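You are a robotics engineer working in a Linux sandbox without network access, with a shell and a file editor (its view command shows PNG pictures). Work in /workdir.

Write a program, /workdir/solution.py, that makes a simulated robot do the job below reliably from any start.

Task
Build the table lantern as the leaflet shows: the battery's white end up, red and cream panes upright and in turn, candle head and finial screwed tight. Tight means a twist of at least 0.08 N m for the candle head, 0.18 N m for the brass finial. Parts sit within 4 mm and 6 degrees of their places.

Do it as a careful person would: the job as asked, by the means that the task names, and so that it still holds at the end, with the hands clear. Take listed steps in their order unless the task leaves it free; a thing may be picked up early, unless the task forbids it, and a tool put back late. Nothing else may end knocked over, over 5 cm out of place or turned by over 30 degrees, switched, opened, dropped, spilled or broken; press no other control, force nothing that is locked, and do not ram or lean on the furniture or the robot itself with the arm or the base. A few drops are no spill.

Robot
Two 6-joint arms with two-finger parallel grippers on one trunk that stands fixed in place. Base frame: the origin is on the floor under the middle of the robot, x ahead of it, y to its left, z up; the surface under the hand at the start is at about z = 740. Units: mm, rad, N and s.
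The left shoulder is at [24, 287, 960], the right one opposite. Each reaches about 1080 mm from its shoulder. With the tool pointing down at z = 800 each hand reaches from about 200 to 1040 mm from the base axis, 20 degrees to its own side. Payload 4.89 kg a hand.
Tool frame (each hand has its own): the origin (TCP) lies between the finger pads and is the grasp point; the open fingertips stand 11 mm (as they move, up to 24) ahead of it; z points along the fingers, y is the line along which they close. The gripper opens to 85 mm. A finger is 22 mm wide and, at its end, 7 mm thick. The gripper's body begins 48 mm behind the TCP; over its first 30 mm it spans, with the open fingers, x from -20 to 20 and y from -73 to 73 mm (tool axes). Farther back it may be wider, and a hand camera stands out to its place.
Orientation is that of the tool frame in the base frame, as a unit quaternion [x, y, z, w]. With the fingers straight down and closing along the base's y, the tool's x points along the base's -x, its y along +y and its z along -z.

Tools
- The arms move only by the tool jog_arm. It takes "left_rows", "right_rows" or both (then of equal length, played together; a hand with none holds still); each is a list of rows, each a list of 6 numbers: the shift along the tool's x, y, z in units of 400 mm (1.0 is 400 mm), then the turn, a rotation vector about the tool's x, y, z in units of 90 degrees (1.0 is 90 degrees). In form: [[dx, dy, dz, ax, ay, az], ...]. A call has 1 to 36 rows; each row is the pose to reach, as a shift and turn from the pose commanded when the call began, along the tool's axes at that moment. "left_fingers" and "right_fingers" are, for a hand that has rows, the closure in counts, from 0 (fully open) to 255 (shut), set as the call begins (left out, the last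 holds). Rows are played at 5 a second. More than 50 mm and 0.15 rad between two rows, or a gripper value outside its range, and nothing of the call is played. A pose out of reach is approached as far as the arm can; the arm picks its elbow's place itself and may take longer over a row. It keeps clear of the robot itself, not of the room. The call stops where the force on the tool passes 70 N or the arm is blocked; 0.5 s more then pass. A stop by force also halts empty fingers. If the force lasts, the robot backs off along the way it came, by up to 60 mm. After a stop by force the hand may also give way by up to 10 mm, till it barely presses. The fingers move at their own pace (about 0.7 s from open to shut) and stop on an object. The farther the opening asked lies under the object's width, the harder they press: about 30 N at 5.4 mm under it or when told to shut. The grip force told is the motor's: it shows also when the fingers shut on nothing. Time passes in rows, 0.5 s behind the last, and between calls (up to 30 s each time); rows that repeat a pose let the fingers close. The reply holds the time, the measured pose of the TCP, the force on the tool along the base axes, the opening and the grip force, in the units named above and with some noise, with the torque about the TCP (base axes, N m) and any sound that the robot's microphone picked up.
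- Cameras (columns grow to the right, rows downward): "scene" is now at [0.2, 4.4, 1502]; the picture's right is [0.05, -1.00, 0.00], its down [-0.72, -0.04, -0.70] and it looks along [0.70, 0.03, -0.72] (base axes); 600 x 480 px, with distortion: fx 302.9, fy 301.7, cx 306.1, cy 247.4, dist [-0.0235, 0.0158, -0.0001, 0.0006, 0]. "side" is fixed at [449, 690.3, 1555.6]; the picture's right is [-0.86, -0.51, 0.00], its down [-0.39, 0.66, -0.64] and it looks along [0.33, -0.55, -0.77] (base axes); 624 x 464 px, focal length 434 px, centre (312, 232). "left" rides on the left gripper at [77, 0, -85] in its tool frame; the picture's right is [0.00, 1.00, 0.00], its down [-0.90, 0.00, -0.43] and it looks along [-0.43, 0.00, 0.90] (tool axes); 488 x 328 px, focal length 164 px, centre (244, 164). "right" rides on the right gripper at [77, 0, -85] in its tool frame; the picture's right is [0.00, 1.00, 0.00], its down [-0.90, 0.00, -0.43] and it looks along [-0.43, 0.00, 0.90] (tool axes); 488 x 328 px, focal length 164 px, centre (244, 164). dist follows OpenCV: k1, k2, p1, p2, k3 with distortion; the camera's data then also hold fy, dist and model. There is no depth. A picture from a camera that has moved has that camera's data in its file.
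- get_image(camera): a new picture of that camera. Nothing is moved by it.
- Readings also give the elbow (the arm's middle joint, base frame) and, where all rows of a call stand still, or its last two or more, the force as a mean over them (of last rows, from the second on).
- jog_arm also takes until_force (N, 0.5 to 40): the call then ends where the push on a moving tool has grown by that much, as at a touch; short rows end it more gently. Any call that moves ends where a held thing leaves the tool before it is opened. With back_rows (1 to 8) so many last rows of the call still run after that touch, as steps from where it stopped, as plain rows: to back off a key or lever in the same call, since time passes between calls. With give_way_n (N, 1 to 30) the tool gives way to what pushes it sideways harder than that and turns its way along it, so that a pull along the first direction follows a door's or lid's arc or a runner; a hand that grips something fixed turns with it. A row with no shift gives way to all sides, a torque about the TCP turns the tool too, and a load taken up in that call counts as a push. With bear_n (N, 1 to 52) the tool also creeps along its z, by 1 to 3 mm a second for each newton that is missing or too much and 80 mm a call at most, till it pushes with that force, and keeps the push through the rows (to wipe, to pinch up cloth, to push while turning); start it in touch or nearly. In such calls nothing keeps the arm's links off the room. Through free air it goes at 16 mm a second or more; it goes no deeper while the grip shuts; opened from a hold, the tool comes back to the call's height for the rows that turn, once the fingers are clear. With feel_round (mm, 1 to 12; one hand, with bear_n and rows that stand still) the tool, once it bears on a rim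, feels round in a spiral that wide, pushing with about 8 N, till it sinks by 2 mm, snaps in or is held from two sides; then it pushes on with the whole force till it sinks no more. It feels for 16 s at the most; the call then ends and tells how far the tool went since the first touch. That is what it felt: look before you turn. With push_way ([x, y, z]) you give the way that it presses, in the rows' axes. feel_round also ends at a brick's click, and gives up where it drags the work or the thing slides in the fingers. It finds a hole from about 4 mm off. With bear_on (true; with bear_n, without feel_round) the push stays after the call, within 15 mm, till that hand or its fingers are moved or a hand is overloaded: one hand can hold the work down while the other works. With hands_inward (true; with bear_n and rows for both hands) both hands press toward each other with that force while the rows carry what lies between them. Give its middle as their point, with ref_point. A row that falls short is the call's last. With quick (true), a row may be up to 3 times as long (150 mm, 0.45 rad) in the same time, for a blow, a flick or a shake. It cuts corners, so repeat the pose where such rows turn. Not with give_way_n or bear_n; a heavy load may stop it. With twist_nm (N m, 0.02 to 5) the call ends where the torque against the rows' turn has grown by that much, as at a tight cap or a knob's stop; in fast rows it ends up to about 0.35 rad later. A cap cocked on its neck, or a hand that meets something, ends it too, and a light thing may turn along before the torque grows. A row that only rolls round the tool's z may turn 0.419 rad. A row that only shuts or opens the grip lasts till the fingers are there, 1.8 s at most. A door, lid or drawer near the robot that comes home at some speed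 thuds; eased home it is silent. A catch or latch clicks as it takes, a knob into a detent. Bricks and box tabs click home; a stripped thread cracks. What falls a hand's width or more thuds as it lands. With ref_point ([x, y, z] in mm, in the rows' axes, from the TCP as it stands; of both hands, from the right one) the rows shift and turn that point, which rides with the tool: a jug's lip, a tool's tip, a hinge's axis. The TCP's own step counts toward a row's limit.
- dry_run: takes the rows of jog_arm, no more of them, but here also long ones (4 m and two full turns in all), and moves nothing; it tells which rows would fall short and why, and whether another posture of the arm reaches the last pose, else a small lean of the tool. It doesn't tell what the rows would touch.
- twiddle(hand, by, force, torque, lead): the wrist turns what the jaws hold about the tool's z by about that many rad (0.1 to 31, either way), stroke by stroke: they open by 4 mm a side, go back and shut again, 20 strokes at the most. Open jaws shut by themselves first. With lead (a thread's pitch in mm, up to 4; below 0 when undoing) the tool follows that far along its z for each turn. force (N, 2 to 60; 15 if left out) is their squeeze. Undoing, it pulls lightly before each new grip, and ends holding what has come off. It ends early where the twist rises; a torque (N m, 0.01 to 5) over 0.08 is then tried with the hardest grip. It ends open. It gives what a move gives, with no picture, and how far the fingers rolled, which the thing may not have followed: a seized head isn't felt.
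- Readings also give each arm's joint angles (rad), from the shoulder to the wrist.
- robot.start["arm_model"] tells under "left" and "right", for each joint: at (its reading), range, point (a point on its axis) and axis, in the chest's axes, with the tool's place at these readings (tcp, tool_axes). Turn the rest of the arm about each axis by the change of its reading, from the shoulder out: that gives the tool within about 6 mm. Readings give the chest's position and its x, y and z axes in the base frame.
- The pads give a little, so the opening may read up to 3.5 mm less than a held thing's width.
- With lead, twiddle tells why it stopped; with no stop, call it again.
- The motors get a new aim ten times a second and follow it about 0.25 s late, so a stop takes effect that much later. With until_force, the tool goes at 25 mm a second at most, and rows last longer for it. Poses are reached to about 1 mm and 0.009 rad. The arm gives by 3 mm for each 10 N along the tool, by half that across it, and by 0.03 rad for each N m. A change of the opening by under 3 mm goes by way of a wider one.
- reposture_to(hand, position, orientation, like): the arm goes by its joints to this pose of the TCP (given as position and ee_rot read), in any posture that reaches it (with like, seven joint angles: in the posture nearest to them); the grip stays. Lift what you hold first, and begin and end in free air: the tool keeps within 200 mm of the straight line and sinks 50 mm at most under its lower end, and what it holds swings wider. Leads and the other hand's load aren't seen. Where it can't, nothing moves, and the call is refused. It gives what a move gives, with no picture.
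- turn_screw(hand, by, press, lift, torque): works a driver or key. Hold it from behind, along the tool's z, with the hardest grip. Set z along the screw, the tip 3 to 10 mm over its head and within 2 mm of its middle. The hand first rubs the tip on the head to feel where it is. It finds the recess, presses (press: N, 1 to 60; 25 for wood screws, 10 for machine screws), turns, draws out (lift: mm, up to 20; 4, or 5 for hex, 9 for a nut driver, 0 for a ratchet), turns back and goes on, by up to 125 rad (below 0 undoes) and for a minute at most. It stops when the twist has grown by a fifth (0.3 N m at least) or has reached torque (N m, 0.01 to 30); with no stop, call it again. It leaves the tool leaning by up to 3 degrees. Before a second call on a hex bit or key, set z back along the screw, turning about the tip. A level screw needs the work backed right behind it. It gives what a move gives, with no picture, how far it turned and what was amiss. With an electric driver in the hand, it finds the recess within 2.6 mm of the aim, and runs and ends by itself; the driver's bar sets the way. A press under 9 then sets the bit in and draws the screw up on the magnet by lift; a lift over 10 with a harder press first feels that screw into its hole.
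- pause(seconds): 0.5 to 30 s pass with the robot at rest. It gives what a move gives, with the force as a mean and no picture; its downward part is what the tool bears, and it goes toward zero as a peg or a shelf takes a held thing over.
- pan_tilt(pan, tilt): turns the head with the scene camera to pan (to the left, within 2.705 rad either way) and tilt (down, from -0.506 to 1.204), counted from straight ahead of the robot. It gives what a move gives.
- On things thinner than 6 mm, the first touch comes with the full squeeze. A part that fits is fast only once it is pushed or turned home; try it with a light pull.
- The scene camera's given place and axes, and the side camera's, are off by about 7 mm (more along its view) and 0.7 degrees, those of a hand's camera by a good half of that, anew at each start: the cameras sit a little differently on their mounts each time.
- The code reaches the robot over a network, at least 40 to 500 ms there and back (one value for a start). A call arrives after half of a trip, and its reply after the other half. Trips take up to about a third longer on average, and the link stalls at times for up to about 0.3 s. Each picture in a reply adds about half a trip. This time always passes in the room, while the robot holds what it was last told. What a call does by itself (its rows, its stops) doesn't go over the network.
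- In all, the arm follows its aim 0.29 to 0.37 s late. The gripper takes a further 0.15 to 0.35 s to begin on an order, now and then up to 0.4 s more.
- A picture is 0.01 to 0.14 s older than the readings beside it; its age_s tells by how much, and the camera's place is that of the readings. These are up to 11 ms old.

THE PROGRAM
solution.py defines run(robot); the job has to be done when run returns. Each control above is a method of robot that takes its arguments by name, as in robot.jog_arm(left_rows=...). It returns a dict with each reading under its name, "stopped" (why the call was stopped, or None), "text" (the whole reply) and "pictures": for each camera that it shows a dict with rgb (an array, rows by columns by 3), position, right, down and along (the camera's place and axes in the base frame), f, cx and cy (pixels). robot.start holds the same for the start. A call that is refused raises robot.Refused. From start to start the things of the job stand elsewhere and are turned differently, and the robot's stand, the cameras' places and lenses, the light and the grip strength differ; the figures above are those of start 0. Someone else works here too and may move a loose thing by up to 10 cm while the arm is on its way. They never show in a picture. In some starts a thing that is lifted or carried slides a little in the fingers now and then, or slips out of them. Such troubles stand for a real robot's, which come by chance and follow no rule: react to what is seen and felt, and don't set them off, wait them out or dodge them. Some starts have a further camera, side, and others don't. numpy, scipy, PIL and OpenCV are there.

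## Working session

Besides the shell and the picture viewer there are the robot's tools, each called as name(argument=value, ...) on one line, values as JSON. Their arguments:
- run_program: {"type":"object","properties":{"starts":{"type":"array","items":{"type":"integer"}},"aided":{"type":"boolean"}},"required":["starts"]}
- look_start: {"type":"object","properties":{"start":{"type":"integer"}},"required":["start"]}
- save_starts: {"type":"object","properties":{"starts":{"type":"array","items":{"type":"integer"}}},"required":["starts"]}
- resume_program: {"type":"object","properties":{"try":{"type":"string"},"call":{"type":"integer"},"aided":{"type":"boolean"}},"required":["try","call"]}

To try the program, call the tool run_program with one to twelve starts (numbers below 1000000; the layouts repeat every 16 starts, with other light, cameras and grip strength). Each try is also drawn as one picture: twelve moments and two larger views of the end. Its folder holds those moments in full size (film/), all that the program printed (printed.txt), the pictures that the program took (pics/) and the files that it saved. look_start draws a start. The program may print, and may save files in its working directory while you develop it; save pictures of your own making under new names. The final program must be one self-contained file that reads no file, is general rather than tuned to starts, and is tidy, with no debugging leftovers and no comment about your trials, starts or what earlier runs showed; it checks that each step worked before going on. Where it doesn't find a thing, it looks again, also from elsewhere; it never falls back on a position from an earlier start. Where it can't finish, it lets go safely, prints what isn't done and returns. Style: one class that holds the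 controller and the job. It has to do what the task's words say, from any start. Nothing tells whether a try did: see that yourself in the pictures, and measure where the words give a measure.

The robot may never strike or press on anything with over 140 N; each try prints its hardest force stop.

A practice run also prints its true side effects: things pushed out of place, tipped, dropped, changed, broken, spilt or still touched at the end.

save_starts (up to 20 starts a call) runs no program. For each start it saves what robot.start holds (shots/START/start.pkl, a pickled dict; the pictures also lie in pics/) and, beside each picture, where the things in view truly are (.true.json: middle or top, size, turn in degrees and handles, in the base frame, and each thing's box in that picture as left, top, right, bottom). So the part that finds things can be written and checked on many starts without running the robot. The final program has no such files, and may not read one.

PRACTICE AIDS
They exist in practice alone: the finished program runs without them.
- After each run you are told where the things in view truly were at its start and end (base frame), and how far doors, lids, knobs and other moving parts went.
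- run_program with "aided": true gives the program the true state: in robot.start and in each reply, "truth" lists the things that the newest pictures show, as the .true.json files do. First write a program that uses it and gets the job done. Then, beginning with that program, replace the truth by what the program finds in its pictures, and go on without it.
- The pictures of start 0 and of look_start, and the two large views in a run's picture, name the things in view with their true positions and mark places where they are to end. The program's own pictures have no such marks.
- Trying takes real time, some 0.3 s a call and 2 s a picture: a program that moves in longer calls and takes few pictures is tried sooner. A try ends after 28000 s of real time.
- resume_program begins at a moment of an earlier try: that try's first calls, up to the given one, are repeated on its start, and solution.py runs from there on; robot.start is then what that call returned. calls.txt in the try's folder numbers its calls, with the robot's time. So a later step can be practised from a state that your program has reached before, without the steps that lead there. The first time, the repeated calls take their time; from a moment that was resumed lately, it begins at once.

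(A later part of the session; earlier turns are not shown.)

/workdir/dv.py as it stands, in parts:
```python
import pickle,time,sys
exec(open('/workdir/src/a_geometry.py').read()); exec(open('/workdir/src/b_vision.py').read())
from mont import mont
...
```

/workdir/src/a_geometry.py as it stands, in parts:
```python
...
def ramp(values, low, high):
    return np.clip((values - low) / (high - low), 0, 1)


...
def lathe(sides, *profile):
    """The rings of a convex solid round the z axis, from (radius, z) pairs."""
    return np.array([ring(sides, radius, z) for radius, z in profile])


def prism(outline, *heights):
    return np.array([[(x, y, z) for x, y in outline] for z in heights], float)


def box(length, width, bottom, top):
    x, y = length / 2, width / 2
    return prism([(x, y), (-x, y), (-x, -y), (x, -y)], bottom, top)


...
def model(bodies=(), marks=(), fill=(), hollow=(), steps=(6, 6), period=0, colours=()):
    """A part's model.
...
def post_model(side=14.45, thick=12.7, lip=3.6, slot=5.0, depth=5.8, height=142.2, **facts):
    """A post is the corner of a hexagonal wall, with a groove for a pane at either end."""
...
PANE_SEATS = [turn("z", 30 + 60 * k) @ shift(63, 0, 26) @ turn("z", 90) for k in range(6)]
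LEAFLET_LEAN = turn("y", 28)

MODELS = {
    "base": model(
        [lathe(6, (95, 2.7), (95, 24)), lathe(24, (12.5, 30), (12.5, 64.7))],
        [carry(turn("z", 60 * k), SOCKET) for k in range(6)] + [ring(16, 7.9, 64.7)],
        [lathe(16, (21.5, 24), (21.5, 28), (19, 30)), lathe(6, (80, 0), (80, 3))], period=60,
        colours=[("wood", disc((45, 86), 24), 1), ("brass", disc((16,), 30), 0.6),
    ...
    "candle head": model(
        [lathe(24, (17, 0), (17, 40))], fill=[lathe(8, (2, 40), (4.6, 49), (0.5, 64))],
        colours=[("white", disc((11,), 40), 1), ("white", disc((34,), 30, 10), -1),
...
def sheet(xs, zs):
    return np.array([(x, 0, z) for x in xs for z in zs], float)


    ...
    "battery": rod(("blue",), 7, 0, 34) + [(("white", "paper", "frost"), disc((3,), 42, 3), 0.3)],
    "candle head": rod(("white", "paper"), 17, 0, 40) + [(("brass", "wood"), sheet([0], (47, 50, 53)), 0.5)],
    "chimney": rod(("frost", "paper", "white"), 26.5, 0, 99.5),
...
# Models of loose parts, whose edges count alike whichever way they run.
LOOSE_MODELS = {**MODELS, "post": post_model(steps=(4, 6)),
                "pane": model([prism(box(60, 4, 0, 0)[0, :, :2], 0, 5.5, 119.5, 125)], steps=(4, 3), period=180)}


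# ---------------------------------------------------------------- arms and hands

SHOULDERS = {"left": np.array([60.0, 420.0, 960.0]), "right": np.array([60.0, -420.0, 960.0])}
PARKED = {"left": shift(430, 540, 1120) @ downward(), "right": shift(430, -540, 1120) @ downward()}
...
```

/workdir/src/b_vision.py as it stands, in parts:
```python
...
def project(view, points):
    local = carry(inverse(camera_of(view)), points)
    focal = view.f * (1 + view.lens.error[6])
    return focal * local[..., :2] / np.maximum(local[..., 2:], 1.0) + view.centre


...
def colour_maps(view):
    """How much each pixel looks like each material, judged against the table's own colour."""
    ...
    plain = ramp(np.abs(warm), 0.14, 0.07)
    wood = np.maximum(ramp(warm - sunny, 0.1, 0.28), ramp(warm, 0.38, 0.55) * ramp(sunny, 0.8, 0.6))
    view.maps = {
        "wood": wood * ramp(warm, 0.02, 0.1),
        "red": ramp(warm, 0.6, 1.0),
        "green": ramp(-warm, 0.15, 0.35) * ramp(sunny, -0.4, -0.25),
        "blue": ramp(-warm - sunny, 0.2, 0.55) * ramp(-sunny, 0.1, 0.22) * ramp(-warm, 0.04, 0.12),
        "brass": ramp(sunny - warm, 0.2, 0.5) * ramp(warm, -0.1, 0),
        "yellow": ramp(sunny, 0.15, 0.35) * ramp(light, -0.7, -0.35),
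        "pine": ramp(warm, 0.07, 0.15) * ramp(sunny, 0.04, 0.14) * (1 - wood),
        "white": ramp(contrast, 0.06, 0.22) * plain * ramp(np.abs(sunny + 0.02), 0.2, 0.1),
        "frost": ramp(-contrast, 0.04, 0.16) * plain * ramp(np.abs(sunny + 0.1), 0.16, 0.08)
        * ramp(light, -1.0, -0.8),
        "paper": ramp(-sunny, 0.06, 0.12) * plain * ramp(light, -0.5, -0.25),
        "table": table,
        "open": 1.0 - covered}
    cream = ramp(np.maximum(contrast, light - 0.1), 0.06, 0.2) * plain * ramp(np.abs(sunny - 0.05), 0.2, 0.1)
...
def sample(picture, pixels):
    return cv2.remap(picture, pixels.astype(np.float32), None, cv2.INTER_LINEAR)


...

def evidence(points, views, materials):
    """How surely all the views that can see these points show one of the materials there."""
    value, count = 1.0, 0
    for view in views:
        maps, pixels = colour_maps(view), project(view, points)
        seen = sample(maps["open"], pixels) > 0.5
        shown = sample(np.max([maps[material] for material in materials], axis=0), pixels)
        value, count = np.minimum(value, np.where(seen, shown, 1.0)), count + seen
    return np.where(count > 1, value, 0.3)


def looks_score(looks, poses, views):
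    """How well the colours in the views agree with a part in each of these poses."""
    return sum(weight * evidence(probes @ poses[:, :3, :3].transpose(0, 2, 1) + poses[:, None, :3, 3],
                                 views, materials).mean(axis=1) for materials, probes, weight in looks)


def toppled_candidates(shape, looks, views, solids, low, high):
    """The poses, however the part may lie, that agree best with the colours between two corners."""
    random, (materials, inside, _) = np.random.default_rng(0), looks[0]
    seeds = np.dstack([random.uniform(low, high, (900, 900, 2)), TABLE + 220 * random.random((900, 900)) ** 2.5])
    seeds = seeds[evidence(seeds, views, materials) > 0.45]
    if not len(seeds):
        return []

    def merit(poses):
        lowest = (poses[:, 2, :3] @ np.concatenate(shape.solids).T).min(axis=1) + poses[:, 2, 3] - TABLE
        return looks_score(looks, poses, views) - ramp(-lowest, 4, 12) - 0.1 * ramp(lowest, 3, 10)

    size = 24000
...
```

View /workdir/v/a.png

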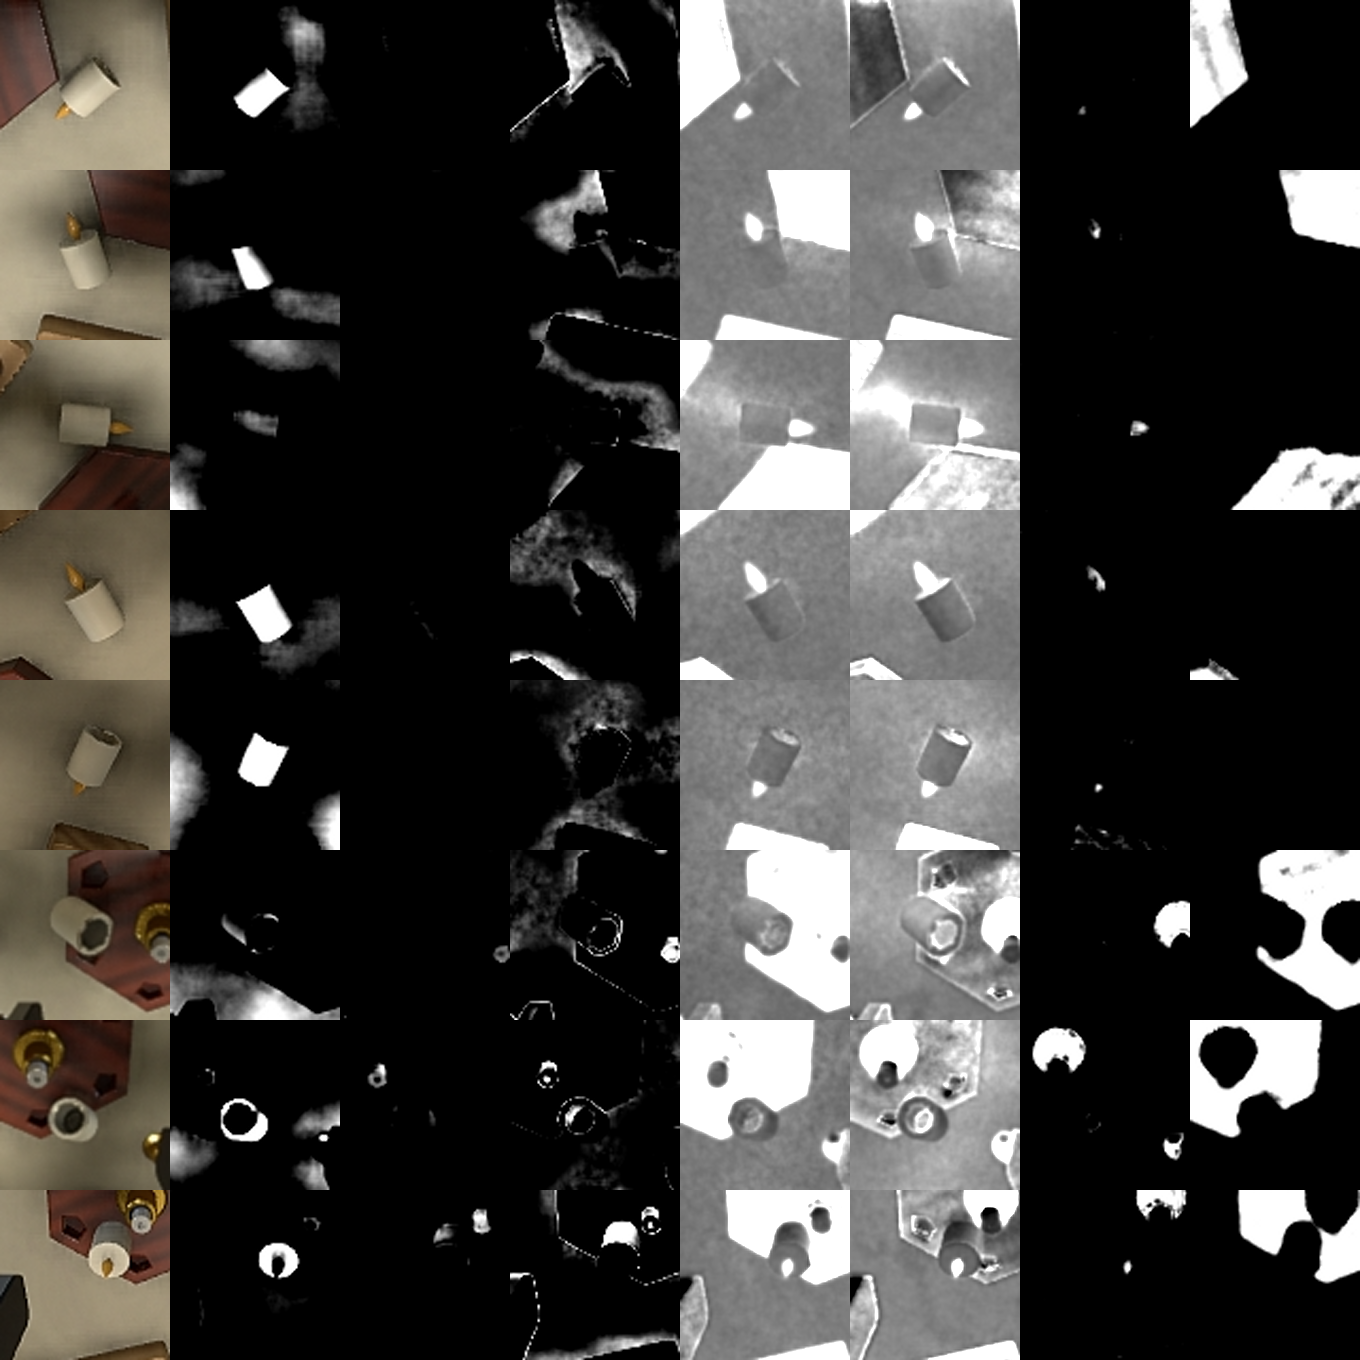

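```bash
cd /workdir; python3 - <<'EOF'
p='src/b_vision.py'; s=open(p).read()
s=s.replace('''        "yellow": ramp(sunny''','''        "amber": ramp(warm, 0.12, 0.25) * ramp(sunny, 0.3, 0.55),
        "yellow": ramp(sunny''')
old=s[s.index("def evidence("):s.index("def looks_score(")]
new='''def evidence(points, views, materials):
    """How surely the views that can see these points show one of the materials there."""
    total, count = 0.0, 0
    for view in views:
        maps, pixels = colour_maps(view), project(view, points)
        seen = sample(maps["open"], pixels) > 0.5
        shown = sample(np.max([maps[material] for material in materials], axis=0), pixels)
        total, count = total + seen * shown, count + seen
    return np.where(count > 1, (total / np.maximum(count, 1)) ** 2, 0.3 * np.where(count, total, 0.7))


'''
s=s.replace(old,new)
s=s.replace("seeds = seeds[evidence(seeds, views, materials) > 0.45]","seeds = seeds[evidence(seeds, views, materials) > random.uniform(0.35, 0.7, (900, 900))]")
open(p,'w').write(s)
p='src/a_geometry.py'; s=open(p).read()
s=s.replace('''[(("brass", "wood"), sheet([0], (47, 50, 53)), 0.5)]''','''[(("amber",), sheet([0], (46, 50, 54)), 0.7)]''')
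s=s.replace('''LOOSE_MODELS = {**MODELS, "post": post_model(steps=(4, 6)),
                "pane": model([prism(box(60, 4, 0, 0)[0, :, :2], 0, 5.5, 119.5, 125)], steps=(4, 3), period=180)}
''','''LOOSE_MODELS = {
    **MODELS,
    "candle head": model([lathe(24, (17, 0), (17, 40)), FLAME], steps=(5, 3)),
    "post": post_model(steps=(4, 6)),
    "pane": model([prism(box(60, 4, 0, 0)[0, :, :2], 0, 5.5, 119.5, 125)], steps=(4, 3), period=180),
}
''')
s=s.replace("fill=[lathe(8, (2, 40), (4.6, 49), (0.5, 64))],","fill=[FLAME],")
s=s.replace('''LEAFLET_LEAN = ''','''FLAME = lathe(8, (2, 40), (4.6, 49), (0.5, 64))
LEAFLET_LEAN = ''')
open(p,'w').write(s)
EOF
export OMP_NUM_THREADS=1 OPENBLAS_NUM_THREADS=1; python3 t30.py "candle head" | grep -v "start39\|start43\|start45";  python3 t30.py pane | awk '{ if ($7>3.5) print; else g++ } END {print g, "good"}'; python3 t30.py post | awk '{ if ($7>3.5) print; else g++ } END {print g, "good"}'
```

```text
026_start40 candle head 195 c0 err  -1.0 dist  159 mid [663. 271. 772.] l0 s0.86 n190 m1.20 next [1.19, 0.71] t18
026_start40 candle head 202 c1 err  -1.0 dist    4 mid [663. 271. 772.] l0 s0.81 n178 m1.12 next [0.5, 0.5] t19
026_start41 candle head 179 c0 err  -1.0 dist  223 mid [737. 380. 772.] l13 s0.66 n37 m0.63 next [0.47, 0.4] t16
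026_start41 candle head 186 c1 err  -1.0 dist    5 mid [736. 385. 776.] l8 s0.45 n177 m0.76 next [0.61, 0.54] t16
026_start42 candle head 157 c0 err  -1.0 dist  191 mid [545. 156. 760.] l76 s0.40 n126 m0.67 next [0.57, 0.31] t11
026_start42 candle head 170 c1 err  -1.0 dist  260 mid [651.  88. 783.] l138 s0.91 n159 m1.23 next [0.92, 0.55] t11
026_start48 candle head 158 c0 err  -1.0 dist  148 mid [644. 153. 772.] l0 s0.86 n137 m1.17 next [1.16, 0.66] t14
026_start48 candle head 165 c1 err  -1.0 dist    1 mid [644. 153. 772.] l0 s0.86 n180 m1.19 next [1.16, 1.14] t14
026_start49 candle head 140 c0 err  -1.0 dist   77 mid [830. 108. 757.] l90 s0.81 n193 m1.16 next [1.15, 0.89] t17
026_start49 candle head 147 c1 err  -1.0 dist   49 mid [830. 109. 757.] l90 s0.87 n201 m1.21 next [1.21, 0.72] t18
026_start50 candle head 173 c0 err  -1.0 dist    1 mid [699.  55. 773.] l161 s0.67 n68 m0.81 next [0.5, 0.37] t17
026_start50 candle head 180 c1 err  -1.0 dist  302 mid [735.   2. 790.] l1 s0.88 n70 m0.83 next [0.42, 0.34] t15
026_start40 pane 5 627 c0 err   5.7 dist   33 mid [ 801. -128.  807.] l9 s0.85 n130 m0.84 next [0.49, 0.43] t9 true [ 802. -128.  813.]
026_start41 pane 5 735 c0 err   4.0 dist  142 mid [ 957. -136.  761.] l74 s0.90 n263 m1.25 next [1.25, 0.64] t9
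026_start43 pane 4 610 c0 err 309.1 dist   98 mid [650.  47. 827.] l120 s0.51 n169 m0.61 next [0.56, 0.46] t11 true [ 895. -141.  808.]
026_start43 pane 4 617 c1 err  32.5 dist   12 mid [ 862. -168.  797.] l176 s0.50 n266 m0.67 next [0.57, 0.48] t10 true [ 892. -173.  808.]
026_start46 pane 5 654 c0 err  13.4 dist   74 mid [ 848. -191.  771.] l90 s0.75 n268 m0.82 next [0.73, 0.5] t10 true [ 843. -189.  759.]
026_start47 pane 5 615 c1 err 221.6 dist  424 mid [773.  31. 802.] l109 s0.62 n259 m0.71 next [0.56, 0.23] t12 true [570. -41. 749.]
026_start49 pane 2 529 c0 err  14.2 dist   70 mid [670. -80. 742.] l90 s0.76 n208 m1.04 next [1.04, 0.53] t12 true [668. -81. 756.]
026_start50 pane 4 785 c0 err  11.0 dist   90 mid [ 915. -121.  810.] l6 s0.70 n132 m0.72 next [0.52, 0.44] t8 true [ 913. -132.  808.]
29 good
026_start39 post 5 494 c0 err  13.9 dist   25 mid [813. 398. 809.] l162 s0.76 n109 m0.76 next [0.46, 0.04] t15 true [826. 394. 813.]
026_start39 post 5 507 c1 err   6.6 dist  187 mid [827. 388. 814.] l28 s0.81 n84 m0.64 next [0.49, 0.37] t19 true [826. 394. 813.]
026_start42 post 2 381 c0 err   6.4 dist  157 mid [751. 236. 786.] l88 s0.87 n197 m1.21 next [0.72, 0.54] t32 true [753. 237. 780.]
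026_start47 post 3 361 c0 err  13.8 dist    2 mid [578. 142. 823.] l168 s0.61 n171 m0.73 next [0.45, 0.43] t27 true [581. 129. 821.]
026_start50 post 4 403 c1 err 253.8 dist  265 mid [910. 441. 816.] l6 s0.52 n42 m0.48 next [0.48, 0.27] t17 true [804. 211. 811.]
16 good
```

```bash
cd /workdir; ls; wc -l src/*.py; cat build.py
```

```text
build.py
c1.py
cal0.py
cal1.py
crop.py
dv.py
ev.py
full.py
lens0.pkl
lg.py
lib0.py
lib1.py
log.txt
m1.py
m2.py
m3.py
m4.py
mont.py
mount0_left.npy
mount0_right.npy
pics
runs
s1.py
s2.py
s3.py
s4.py
s5.py
s5a.py
s6.py
s7.py
shots
show.py
solution.py
src
src_v1
src_v2
src_v3
src_v4
start0
sv.py
sx.py
t1.py
t10.py
t11.py
t12.py
t13.py
t14.py
t15.py
t16.py
t17.py
t18.py
t19.py
t2.py
t20.py
t21.py
t22.py
t23.py
t24.py
t25.py
t26.py
t27.py
t28.py
t29.py
t3.py
t30.py
t31.py
t4.py
t5.py
t6.py
t7.py
t8.py
t9.py
truth.py
v
vis0.py
   446 src/a_geometry.py
   394 src/b_vision.py
  1069 src/c_controller.py
    92 src/dev.py
     4 src/run.py
  2005 total
import sys,pickle
# usage: build.py script.py [run mark]
src=''.join(open(f'src/{n}.py').read() for n in ('a_geometry','b_vision','c_controller'))
if sys.argv[1]=='final':
    src=''.join(l for l in src.splitlines(True) if not l.rstrip().endswith('# dev'))
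    open('solution.py','w').write(src+open('src/run.py').read()); sys.exit()
state=None
if len(sys.argv)>2:
    call,state=pickle.load(open(f'runs/{sys.argv[2]}/log.pkl','rb'))['marks'][sys.argv[3]]; print('resume at call',call)
open('solution.py','w').write(src+open('src/dev.py').read()+f'\n\nSTATE = {state!r}\n\n\n'+open(sys.argv[1]).read())
```

```bash
cd /workdir; cat src/a_geometry.py
```

```text
"""Builds the table lantern in the leaflet's order, by sight and by touch.

Every part has a small 3D model. Parts are found by their colours, measured by fitting the model's
edges to the hand cameras' pictures, and measured again in the fingers before they are set in.
Lengths are in mm, angles in degrees, and poses are 4x4 matrices in the robot's base frame.
"""
import functools
import itertools
from types import SimpleNamespace as Record

import cv2
import numpy as np
from scipy import ndimage
from scipy.spatial import ConvexHull
from scipy.spatial.transform import Rotation

TABLE = 740.0
TABLE_SIZE = np.array([690.0, 1277.0])
HANDS = ("left", "right")
UP = np.array([0.0, 0.0, 1.0])


# ---------------------------------------------------------------- poses

def shift(x=0.0, y=0.0, z=0.0):
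    pose = np.eye(4)
    pose[:3, 3] = x, y, z
    return pose


def twist(offset, rotvec):
    pose = shift(*offset)
    pose[:3, :3] = Rotation.from_rotvec(rotvec).as_matrix()
    return pose


def turn(axis, degrees):
    return twist((0, 0, 0), np.eye(3)["xyz".index(axis)] * np.radians(degrees))


def upright(x, y, z, yaw=0.0):
    return shift(x, y, z) @ turn("z", yaw)


def inverse(pose):
    return np.linalg.inv(pose)


def carry(pose, points):
    return np.asarray(points, float) @ pose[:3, :3].T + pose[:3, 3]


def rotvec_of(pose):
    return Rotation.from_matrix(pose[:3, :3]).as_rotvec()


def yaw_of(pose):
    return np.degrees(np.arctan2(-pose[0, 1], pose[1, 1]))


def lean_of(pose):
    return np.degrees(np.arccos(np.clip(pose[2, 2], -1, 1)))


def standing(pose):
    return lean_of(pose) < 25


def wrap(degrees, period=360.0):
    return (degrees + period / 2) % period - period / 2


def unit(vectors):
    return vectors / np.maximum(np.linalg.norm(vectors, axis=-1, keepdims=True), 1e-9)


def ramp(values, low, high):
    return np.clip((values - low) / (high - low), 0, 1)


def nudged(pose, step, pivot):
    """The pose shifted by step[:3] and turned about a pivot by the rotation vector step[3:]."""
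    return twist(pivot + step[:3], step[3:]) @ shift(*-pivot) @ pose


def downward(yaw=0.0, tilt=0.0):
    """Tool axes with the fingers down, tilted away from the side that the camera is on."""
    return turn("z", yaw) @ turn("y", 180 - tilt)


# ---------------------------------------------------------------- models

def ring(sides, radius, z):
    angles = np.arange(sides) * 2 * np.pi / sides
    return np.c_[radius * np.cos(angles), radius * np.sin(angles), np.full(sides, float(z))]


def lathe(sides, *profile):
    """The rings of a convex solid round the z axis, from (radius, z) pairs."""
    return np.array([ring(sides, radius, z) for radius, z in profile])


def prism(outline, *heights):
    return np.array([[(x, y, z) for x, y in outline] for z in heights], float)


def box(length, width, bottom, top):
    x, y = length / 2, width / 2
    return prism([(x, y), (-x, y), (-x, -y), (x, -y)], bottom, top)


def mirrored(half):
    """An outline from its half on the side of positive y."""
    return list(half) + [(x, -y) for x, y in reversed(half) if y > 0]


def planes_of(points):
    return np.unique(ConvexHull(np.reshape(points, (-1, 3))).equations.round(4), axis=0)


def surface_points(solid, step):
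    """Points all over a convex body's surface."""
    corners = solid.reshape(-1, 3)
    points = []
    for a, b, c in corners[ConvexHull(corners).simplices]:
        count = int(max(np.linalg.norm(b - a), np.linalg.norm(c - a), np.linalg.norm(c - b)) / step) + 1
        points += [a + (b - a) * i / count + (c - a) * j / count
                   for i in range(count + 1) for j in range(count + 1 - i)]
    points = np.array(points)
    return points[np.unique((points / step * 1.5).round(), axis=0, return_index=True)[1]]


def edges_of(rings):
    """The edges of a solid as (start, end, normal of one face, normal of the other)."""
    along = np.roll(rings, -1, axis=1)
    faces = unit(np.cross(along[:-1] - rings[:-1], rings[1:] - rings[:-1]))
    caps = np.broadcast_to(unit(np.cross(rings[0], along[0]).sum(axis=0)), rings[:1].shape)
    stack = np.concatenate([-caps, faces, caps])
    rims = np.stack([rings, along, stack[:-1], stack[1:]], axis=2)
    rails = np.stack([rings[:-1], rings[1:], faces, np.roll(faces, 1, axis=1)], axis=2)
    return np.concatenate([rims.reshape(-1, 4, 3), rails.reshape(-1, 4, 3)])


def outline_edges(loop):
    up = np.broadcast_to(UP, loop.shape)
    return np.stack([loop, np.roll(loop, -1, axis=0), up, up], axis=1)


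def model(bodies=(), marks=(), fill=(), hollow=(), steps=(6, 6), period=0, colours=()):
    """A part's model.

    bodies are convex and show their edges, fill is convex and shows none, hollow bodies give
    edges alone, and marks are outlines on top faces. Level and upright edges are sampled at the
    two steps. The part looks the same after a turn by period (0: after any turn). Each entry of
    colours names a material, points that show it, and a weight (below 0: they don't show it).
    """
    samples = []
    edges = [edges_of(body) for body in [*bodies, *hollow]] + [outline_edges(m) for m in marks]
    for start, end, one, other in np.concatenate(edges):
        count = max(1, int(np.linalg.norm(end - start) / steps[int(start[2] != end[2])]))
        samples += [(start + (end - start) * (k + 0.5) / count, unit(end - start), one, other)
                    for k in range(count)]
    points, tangents, one, other = np.array(samples).transpose(1, 0, 2)
    solids = [solid.reshape(-1, 3) for solid in [*bodies, *fill]]
    corners = np.concatenate(solids)
    return Record(points=points, tangents=tangents, one=one, other=other, period=period,
                  colours=list(colours), solids=solids, planes=[planes_of(s) for s in solids],
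                  skin=np.concatenate([surface_points(solid, 12) for solid in solids]),
                  height=corners[:, 2].max(), radius=np.hypot(*corners[:, :2].T).max())


def carried_planes(shape, pose):
    back = inverse(pose)
    return [planes @ back for planes in shape.planes]


def middle_of(shape, pose):
    return carry(pose, (0, 0, shape.height / 2))


def flipped(shape, pose):
    """The pose with the part's two ends swapped."""
    return pose @ shift(z=shape.height) @ turn("x", 180)


def resting(shape, pose):
    """The pose, tipped and lowered so that the part rests on the table on a face that can bear it."""
    corners, centre = np.concatenate(shape.solids), shape.skin.mean(axis=0)
    faces = planes_of(corners)
    feet = centre - faces[:, :3] * (faces[:, :3] @ centre + faces[:, 3])[:, None]
    normals = faces[distances(feet, [faces])[0] < 0.05, :3] @ pose[:3, :3].T
    tip = np.cross(normals[normals[:, 2].argmin()], -UP)
    pose = nudged(pose, np.r_[0, 0, 0, unit(tip) * np.arcsin(np.linalg.norm(tip))], middle_of(shape, pose))
    return shift(z=TABLE - carry(pose, corners)[:, 2].min()) @ pose


def lying(shape, pose):
    """The pose of the part when it is laid on its side."""
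    across = unit(np.cross(UP, pose[:3, 2])) if abs(pose[2, 2]) < 0.9 else pose[:3, 0]
    step = np.r_[0, 0, 0, across * np.radians(90 - lean_of(pose))]
    return resting(shape, nudged(pose, step, middle_of(shape, pose)))


def assembly(frame, members):
    """One model of a frame and the parts in it, which are given as (model, pose in the frame)."""
    members = [(frame, np.eye(4)), *members]
    whole = Record(**vars(frame))
    for field in ("points", "skin"):
        setattr(whole, field, np.concatenate([carry(pose, getattr(shape, field))
                                              for shape, pose in members]))
    for field in ("tangents", "one", "other"):
        setattr(whole, field, np.concatenate([getattr(shape, field) @ pose[:3, :3].T
                                              for shape, pose in members]))
    whole.planes = [planes for shape, pose in members for planes in carried_planes(shape, pose)]
    top = max((index for index, (shape, _) in enumerate(members) if shape.radius > 50), default=0)
    whole.colours = [(colour, carry(pose, probes), weight / (len(members) - 1 if index > top else 1))
                     for index, (shape, pose) in enumerate(members) if index >= top
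                     for colour, probes, weight in shape.colours]
    whole.height = whole.skin[:, 2].max()
    return whole


def disc(radii, z, sides=6):
    return np.concatenate([ring(sides, radius, z) for radius in radii])


def post_model(side=14.45, thick=12.7, lip=3.6, slot=5.0, depth=5.8, height=142.2, **facts):
    """A post is the corner of a hexagonal wall, with a groove for a pane at either end."""
    apex, along, inward = np.array([9.1, 0]), np.array([-0.5, 0.866]), np.array([-0.866, -0.5])
    end, outer, floor, back, inner, heel = (
        tuple(apex + along * (side - deep) + inward * across) for deep, across in
        ((0, 0), (0, lip), (depth, lip), (depth, lip + slot), (0, lip + slot), (0, thick)))
    wing = [tuple(apex), end, outer, floor]
    pieces = [wing, [(x, -y) for x, y in wing], mirrored([tuple(apex), floor, back]),
              mirrored([back, inner, heel])]
    outline = mirrored([tuple(apex), end, outer, floor, back, inner, heel])
    return model(fill=[prism(piece, 0, height) for piece in pieces],
                 hollow=[prism(outline, 0, height)], period=360, **facts)


SOCKET = prism(mirrored([(81.0, 0), (73.3, 13.9), (60.6, 6.7)]), 24)[0]
POST_RACK = [upright(x, y, 6, 180) for x in (-27, 27) for y in (-70, 0, 70)]
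PANE_RACK = [upright(0, y, 6) for y in (87.5, 52.5, 17.5, -17.5, -52.5, -87.5)]
POST_SEATS = [turn("z", 60 * k) @ shift(70.4, 0, 10) for k in range(6)]
PANE_SEATS = [turn("z", 30 + 60 * k) @ shift(63, 0, 26) @ turn("z", 90) for k in range(6)]
FLAME = lathe(8, (2, 40), (4.6, 49), (0.5, 64))
LEAFLET_LEAN = turn("y", 28)

MODELS = {
    "base": model(
        [lathe(6, (95, 2.7), (95, 24)), lathe(24, (12.5, 30), (12.5, 64.7))],
        [carry(turn("z", 60 * k), SOCKET) for k in range(6)] + [ring(16, 7.9, 64.7)],
        [lathe(16, (21.5, 24), (21.5, 28), (19, 30)), lathe(6, (80, 0), (80, 3))], period=60,
        colours=[("wood", disc((45, 86), 24), 1), ("brass", disc((16,), 30), 0.6),
                 ("wood", carry(turn("z", 30), disc((100,), 12)), -0.6)]),
    "crown": model(
        [lathe(6, (92, 0), (92, 18)), lathe(6, (13.5, 18), (13.5, 61))],
        fill=[lathe(8, (3.5, 61), (3.5, 78))], period=60,
        colours=[("wood", disc((18, 45, 65, 84), 18), 1), ("brass", disc((16,), 30), -1),
                 ("wood", carry(turn("z", 30), disc((98,), 10)), -0.6)]),
    "roof": model(
        [lathe(6, (102, 3.5), (102, 6)), lathe(6, (26.4, 33), (26.4, 46))], [ring(6, 14.6, 46)],
        [lathe(6, (90, 0), (99, 6), (60, 15)), lathe(6, (60, 15), (26, 33))], period=60,
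        colours=[("green", carry(turn("z", 15), disc((50, 80), 12, 12)), 1),
                 ("green", carry(turn("z", 30), disc((104,), 0)), -0.6)]),
    "battery": model(
        [lathe(16, (7, 0), (7, 34)), lathe(16, (7, 34), (7, 48))], steps=(3, 4),
        colours=[("blue", np.array([(0, 0, 8), (0, 0, 16), (0, 0, 24)]), 1),
                 ("blue", disc((28,), 16), -1)]),
    "candle head": model(
        [lathe(24, (17, 0), (17, 40))], fill=[FLAME],
        colours=[("white", disc((11,), 40), 1), ("white", disc((34,), 30, 10), -1),
                 ("paper", disc((34,), 30, 10), -1)]),
    "chimney": model(
        [lathe(24, (26.5, 0), (26.5, 99.5))], [ring(24, 23, 99.5)],
        colours=[("frost", np.concatenate([disc((14,), z) for z in (15, 50, 85)]), 1),
                 ("frost", disc((70,), 50, 10), -1)]),
    "finial": model(
        [lathe(24, (18, 0), (18, 3), (13, 7)), lathe(24, (13, 7), (13, 20), (5, 26))],
        fill=[lathe(8, (5, 26), (6.5, 29), (1, 35))],
        colours=[("brass", disc((0, 9), 12), 1), ("brass", disc((34,), 8, 10), -1),
                 ("wood", disc((34,), 8, 10), -1), ("pine", disc((34,), 8, 10), -0.5)]),
    "post": post_model(steps=(1.8, 12),
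                       colours=[("wood", np.array([(0, 0, z) for z in range(35, 140, 20)]), 1)]),
    "pane": model(
        [box(60, 4, 0, 125)], steps=(1.3, 8), period=180,
        colours=[("yellow", np.array([(x, 0, 124) for x in (-20, 0, 20)]), 1),
                 ("red", np.array([(x, 0, z) for x in (-20, 20) for z in (40, 100)]), 0.5)]),
    "post rack": model(
        [box(98.5, 200.4, 0, 30.5)], [carry(seat, ring(16, 14.7, 24.5)) for seat in POST_RACK],
        steps=(8, 12), period=180,
        colours=[("pine", box(80, 70, 30, 30)[0], 0.5), ("pine", box(86, 186, 30, 30)[0], 0.5)]),
    "pane rack": model(
        [box(79.6, 214.2, 0, 28.4)], [carry(seat, box(63, 5.6, 22.4, 22.4)[0]) for seat in PANE_RACK],
        steps=(8, 12), period=180,
        colours=[("pine", np.array([(x, y, 26) for x in (-35, 35)
                                    for y in range(-100, 101, 40)]), 1),
                 ("pine", box(60, 250, 10, 10)[0], -0.5)]),
    "block": model(
        [box(52.5, 52.5, 0, 25)], period=90,
        colours=[("pine", box(34, 34, 25, 25)[0], 1), ("pine", disc((55,), 10, 10), -1)]),
    "leaflet": model(
        [carry(LEAFLET_LEAN, box(2, 420, 0, 300))], steps=(15, 15), period=360,
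        colours=[("paper", carry(LEAFLET_LEAN, [(0, y, z) for y in range(-200, 201, 50)
                                                for z in (12, 95, 185, 285)]), 1),
                 ("paper", np.array([(-22, y, 0) for y in range(-200, 201, 50)]), -0.6),
                 ("paper", carry(LEAFLET_LEAN, [(0, y, z) for y in (-232, 232)
                                                for z in (10, 40, 70)]), -0.5)]),
}


def rod(materials, radius, bottom, top):
    """Points inside a round piece, which show one of the materials, and points round it."""
    heights = np.linspace(bottom + 3, top - 3, 5)
    outside = [ring(5, radius + 9, z) for z in heights[::2]]
    outside += [ring(4, radius / 2, z) for z in (bottom - 8, top + 8)]
    return [(materials, np.concatenate([ring(3, radius / 2, z) for z in heights]), 1),
            (materials, np.concatenate(outside), -1)]


def sheet(xs, zs):
    return np.array([(x, 0, z) for x in xs for z in zs], float)


# How the parts that can topple look from any side, as (materials, points, weight).
LOOKS = {
    "battery": rod(("blue",), 7, 0, 34) + [(("white", "paper", "frost"), disc((3,), 42, 3), 0.3)],
    "candle head": rod(("white", "paper"), 17, 0, 40) + [(("amber",), sheet([0], (46, 50, 54)), 0.7)],
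    "chimney": rod(("frost", "paper", "white"), 26.5, 0, 99.5),
    "finial": rod(("brass",), 14, 0, 30),
    "post": rod(("wood",), 9, 0, 142),
    "pane": [(("painted",), sheet((-25, 0, 25), (4, 27, 50, 75, 98, 121)), 1),
             (("painted",), np.r_[sheet((-37, 37), (10, 45, 80, 115)), sheet((-20, 0, 20), (-7, 132))], -1)],
}
# Models of loose parts, whose edges count alike whichever way they run.
LOOSE_MODELS = {
    **MODELS,
    "candle head": model([lathe(24, (17, 0), (17, 40)), FLAME], steps=(5, 3)),
    "post": post_model(steps=(4, 6)),
    "pane": model([prism(box(60, 4, 0, 0)[0, :, :2], 0, 5.5, 119.5, 125)], steps=(4, 3), period=180),
}


# ---------------------------------------------------------------- arms and hands

SHOULDERS = {"left": np.array([60.0, 420.0, 960.0]), "right": np.array([60.0, -420.0, 960.0])}
PARKED = {"left": shift(430, 540, 1120) @ downward(), "right": shift(430, -540, 1120) @ downward()}
CAMERA_MOUNT = shift(76.6, 0, -84.7) @ turn("y", -25.51) @ turn("z", 90)


def fingertips(opening):
    """How far the fingertips stand ahead of the tool's origin."""
    return np.sqrt(57.15 ** 2 - (opening / 2 - 5.6) ** 2) - 32.6


def hand_solids(opening):
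    """Convex bodies that cover the gripper, in the tool's frame."""
    inner, tip = opening / 2, fingertips(opening)
    knuckle = -70 - 25 * (opening / 85) ** 2
    finger = [(11.5, [(inner, tip), (inner + 7, tip), (inner + 13, tip - 7), (inner + 13, tip - 38),
                      (inner, tip - 38)]),
              (14, [(inner, tip - 37), (inner + 14, tip - 37), (inner + 33, tip - 46),
                    (70, knuckle), (30, -95), (inner, tip - 50)]),
              (19.5, [(inner + 1, tip - 46), (inner + 12, tip - 42), (22, -90), (6, -85)])]
    solids = [np.array([(x, side * y, z) for x in (-half, half) for y, z in outline])
              for half, outline in finger for side in (-1, 1)]
    return solids + [box(40, 76, -100, -48), lathe(12, (39, -280), (39, -95)),
                     carry(shift(-45), box(26, 38, -124, -80)),
                     carry(shift(68), box(62, 32, -122, -80))]


def hidden(points, eye, planes, grow):
    """Which points a convex body, grown by a margin, hides from the eye."""
    start = points @ planes[:, :3].T + planes[:, 3] - grow
    rate = (eye - points) @ planes[:, :3].T
    crossing = -start / np.where(np.abs(rate) < 1e-9, 1e-9, rate)
    enters = np.where(rate < 0, crossing, 0).max(axis=1)
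    leaves = np.where(rate >= 0, crossing, 1).min(axis=1)
    return np.maximum(enters, 0) < np.minimum(leaves, 1)


@functools.lru_cache(maxsize=None)
def hand_skin(opening):
    """Points on the gripper, and the room that each of them stands for."""
    solids = hand_solids(opening)
    steps = [4] * 2 + [7] * 5 + [14] * (len(solids) - 7)
    skins = [surface_points(solid, step) for solid, step in zip(solids, steps)]
    return np.concatenate(skins), np.repeat(np.array(steps) / 2 - 2, [len(skin) for skin in skins])


def posture(hand, pose):
    """For a pose of the tool: the arm's spare reach, the last joint's roll, the wrist's joints."""
    side = 1 if hand == "left" else -1
    wrist = carry(pose, (0, 0, -242)) - SHOULDERS[hand]
    heading = np.arctan2(wrist[1], wrist[0]) + side * np.arcsin(min(134 / np.hypot(*wrist[:2]), 1))
    across = np.array([-np.sin(heading), np.cos(heading), 0.0])
    link = unit(np.cross(pose[:3, 2], across))
    joints = np.array([wrist, wrist - 100 * link, wrist - 100 * link + side * 134 * across])
    return Record(spare=797 - np.linalg.norm(joints[2]), heading=np.degrees(heading),
                  roll=np.degrees(np.arctan2(-link @ pose[:3, 1], -link @ pose[:3, 0])),
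                  joints=joints + SHOULDERS[hand])


def within_reach(hand, pose):
    """The pose, drawn in toward the shoulder as far as the arm needs."""
    inward = unit((SHOULDERS[hand] - pose[:3, 3]) * (1, 1, 0))
    for _ in range(3):
        pose = shift(*inward * max(0.0, 2 - posture(hand, pose).spare)) @ pose
    return pose


def straight_way(hand, start, goal, step):
    """Poses from start to goal, eased at both ends, turning the way that the wrist allows."""
    first, last = posture(hand, start), posture(hand, goal)
    spin = wrap(yaw_of(goal) - yaw_of(start))
    spin += 360 * round((last.roll + last.heading - first.roll - first.heading - spin) / 360)
    rest = rotvec_of(inverse(turn("z", spin) @ start) @ goal)
    offset = goal[:3, 3] - start[:3, 3]
    rows = max(np.linalg.norm(offset) / step, (np.radians(abs(spin)) + np.linalg.norm(rest)) / 0.14)
    count = int(rows) + (3 if rows > 1 else 1)
    paces = np.minimum(np.minimum(np.arange(count), np.arange(count)[::-1]) + 1, 3)
    paces = paces if count > 4 else np.ones(count)
    return [nudged(start, np.r_[offset * t, 0, 0, np.radians(spin) * t], start[:3, 3])
            @ twist((0, 0, 0), rest * t) for t in np.cumsum(paces) / paces.sum()]


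def distances(points, solids):
    """How far at least each point (columns) is outside each convex solid (rows)."""
    planes = np.concatenate(solids)
    firsts = np.cumsum([0] + [len(solid) for solid in solids[:-1]])
    return np.maximum.reduceat(planes[:, :3] @ points.T + planes[:, 3:], firsts)


def clearance(points, room, solids):
    """The least distance from points, less the room round each, to convex solids."""
    if not solids:
        return np.inf
    room, some = np.broadcast_to(room, len(points)), np.r_[0:len(points):len(points) // 200 + 1, -3:0]
    rough = (distances(points[some], solids) - room[some]).min(axis=1)
    near = [solid for solid, gap in zip(solids, rough) if gap < rough.min() + 25]
    return (distances(points, near) - room).min()


def buried(shape, pose, solids):
    """The share of a part's surface that would be well inside the solids at this pose."""
    return np.mean(distances(carry(pose, shape.skin), solids).min(axis=0) < -3)
```

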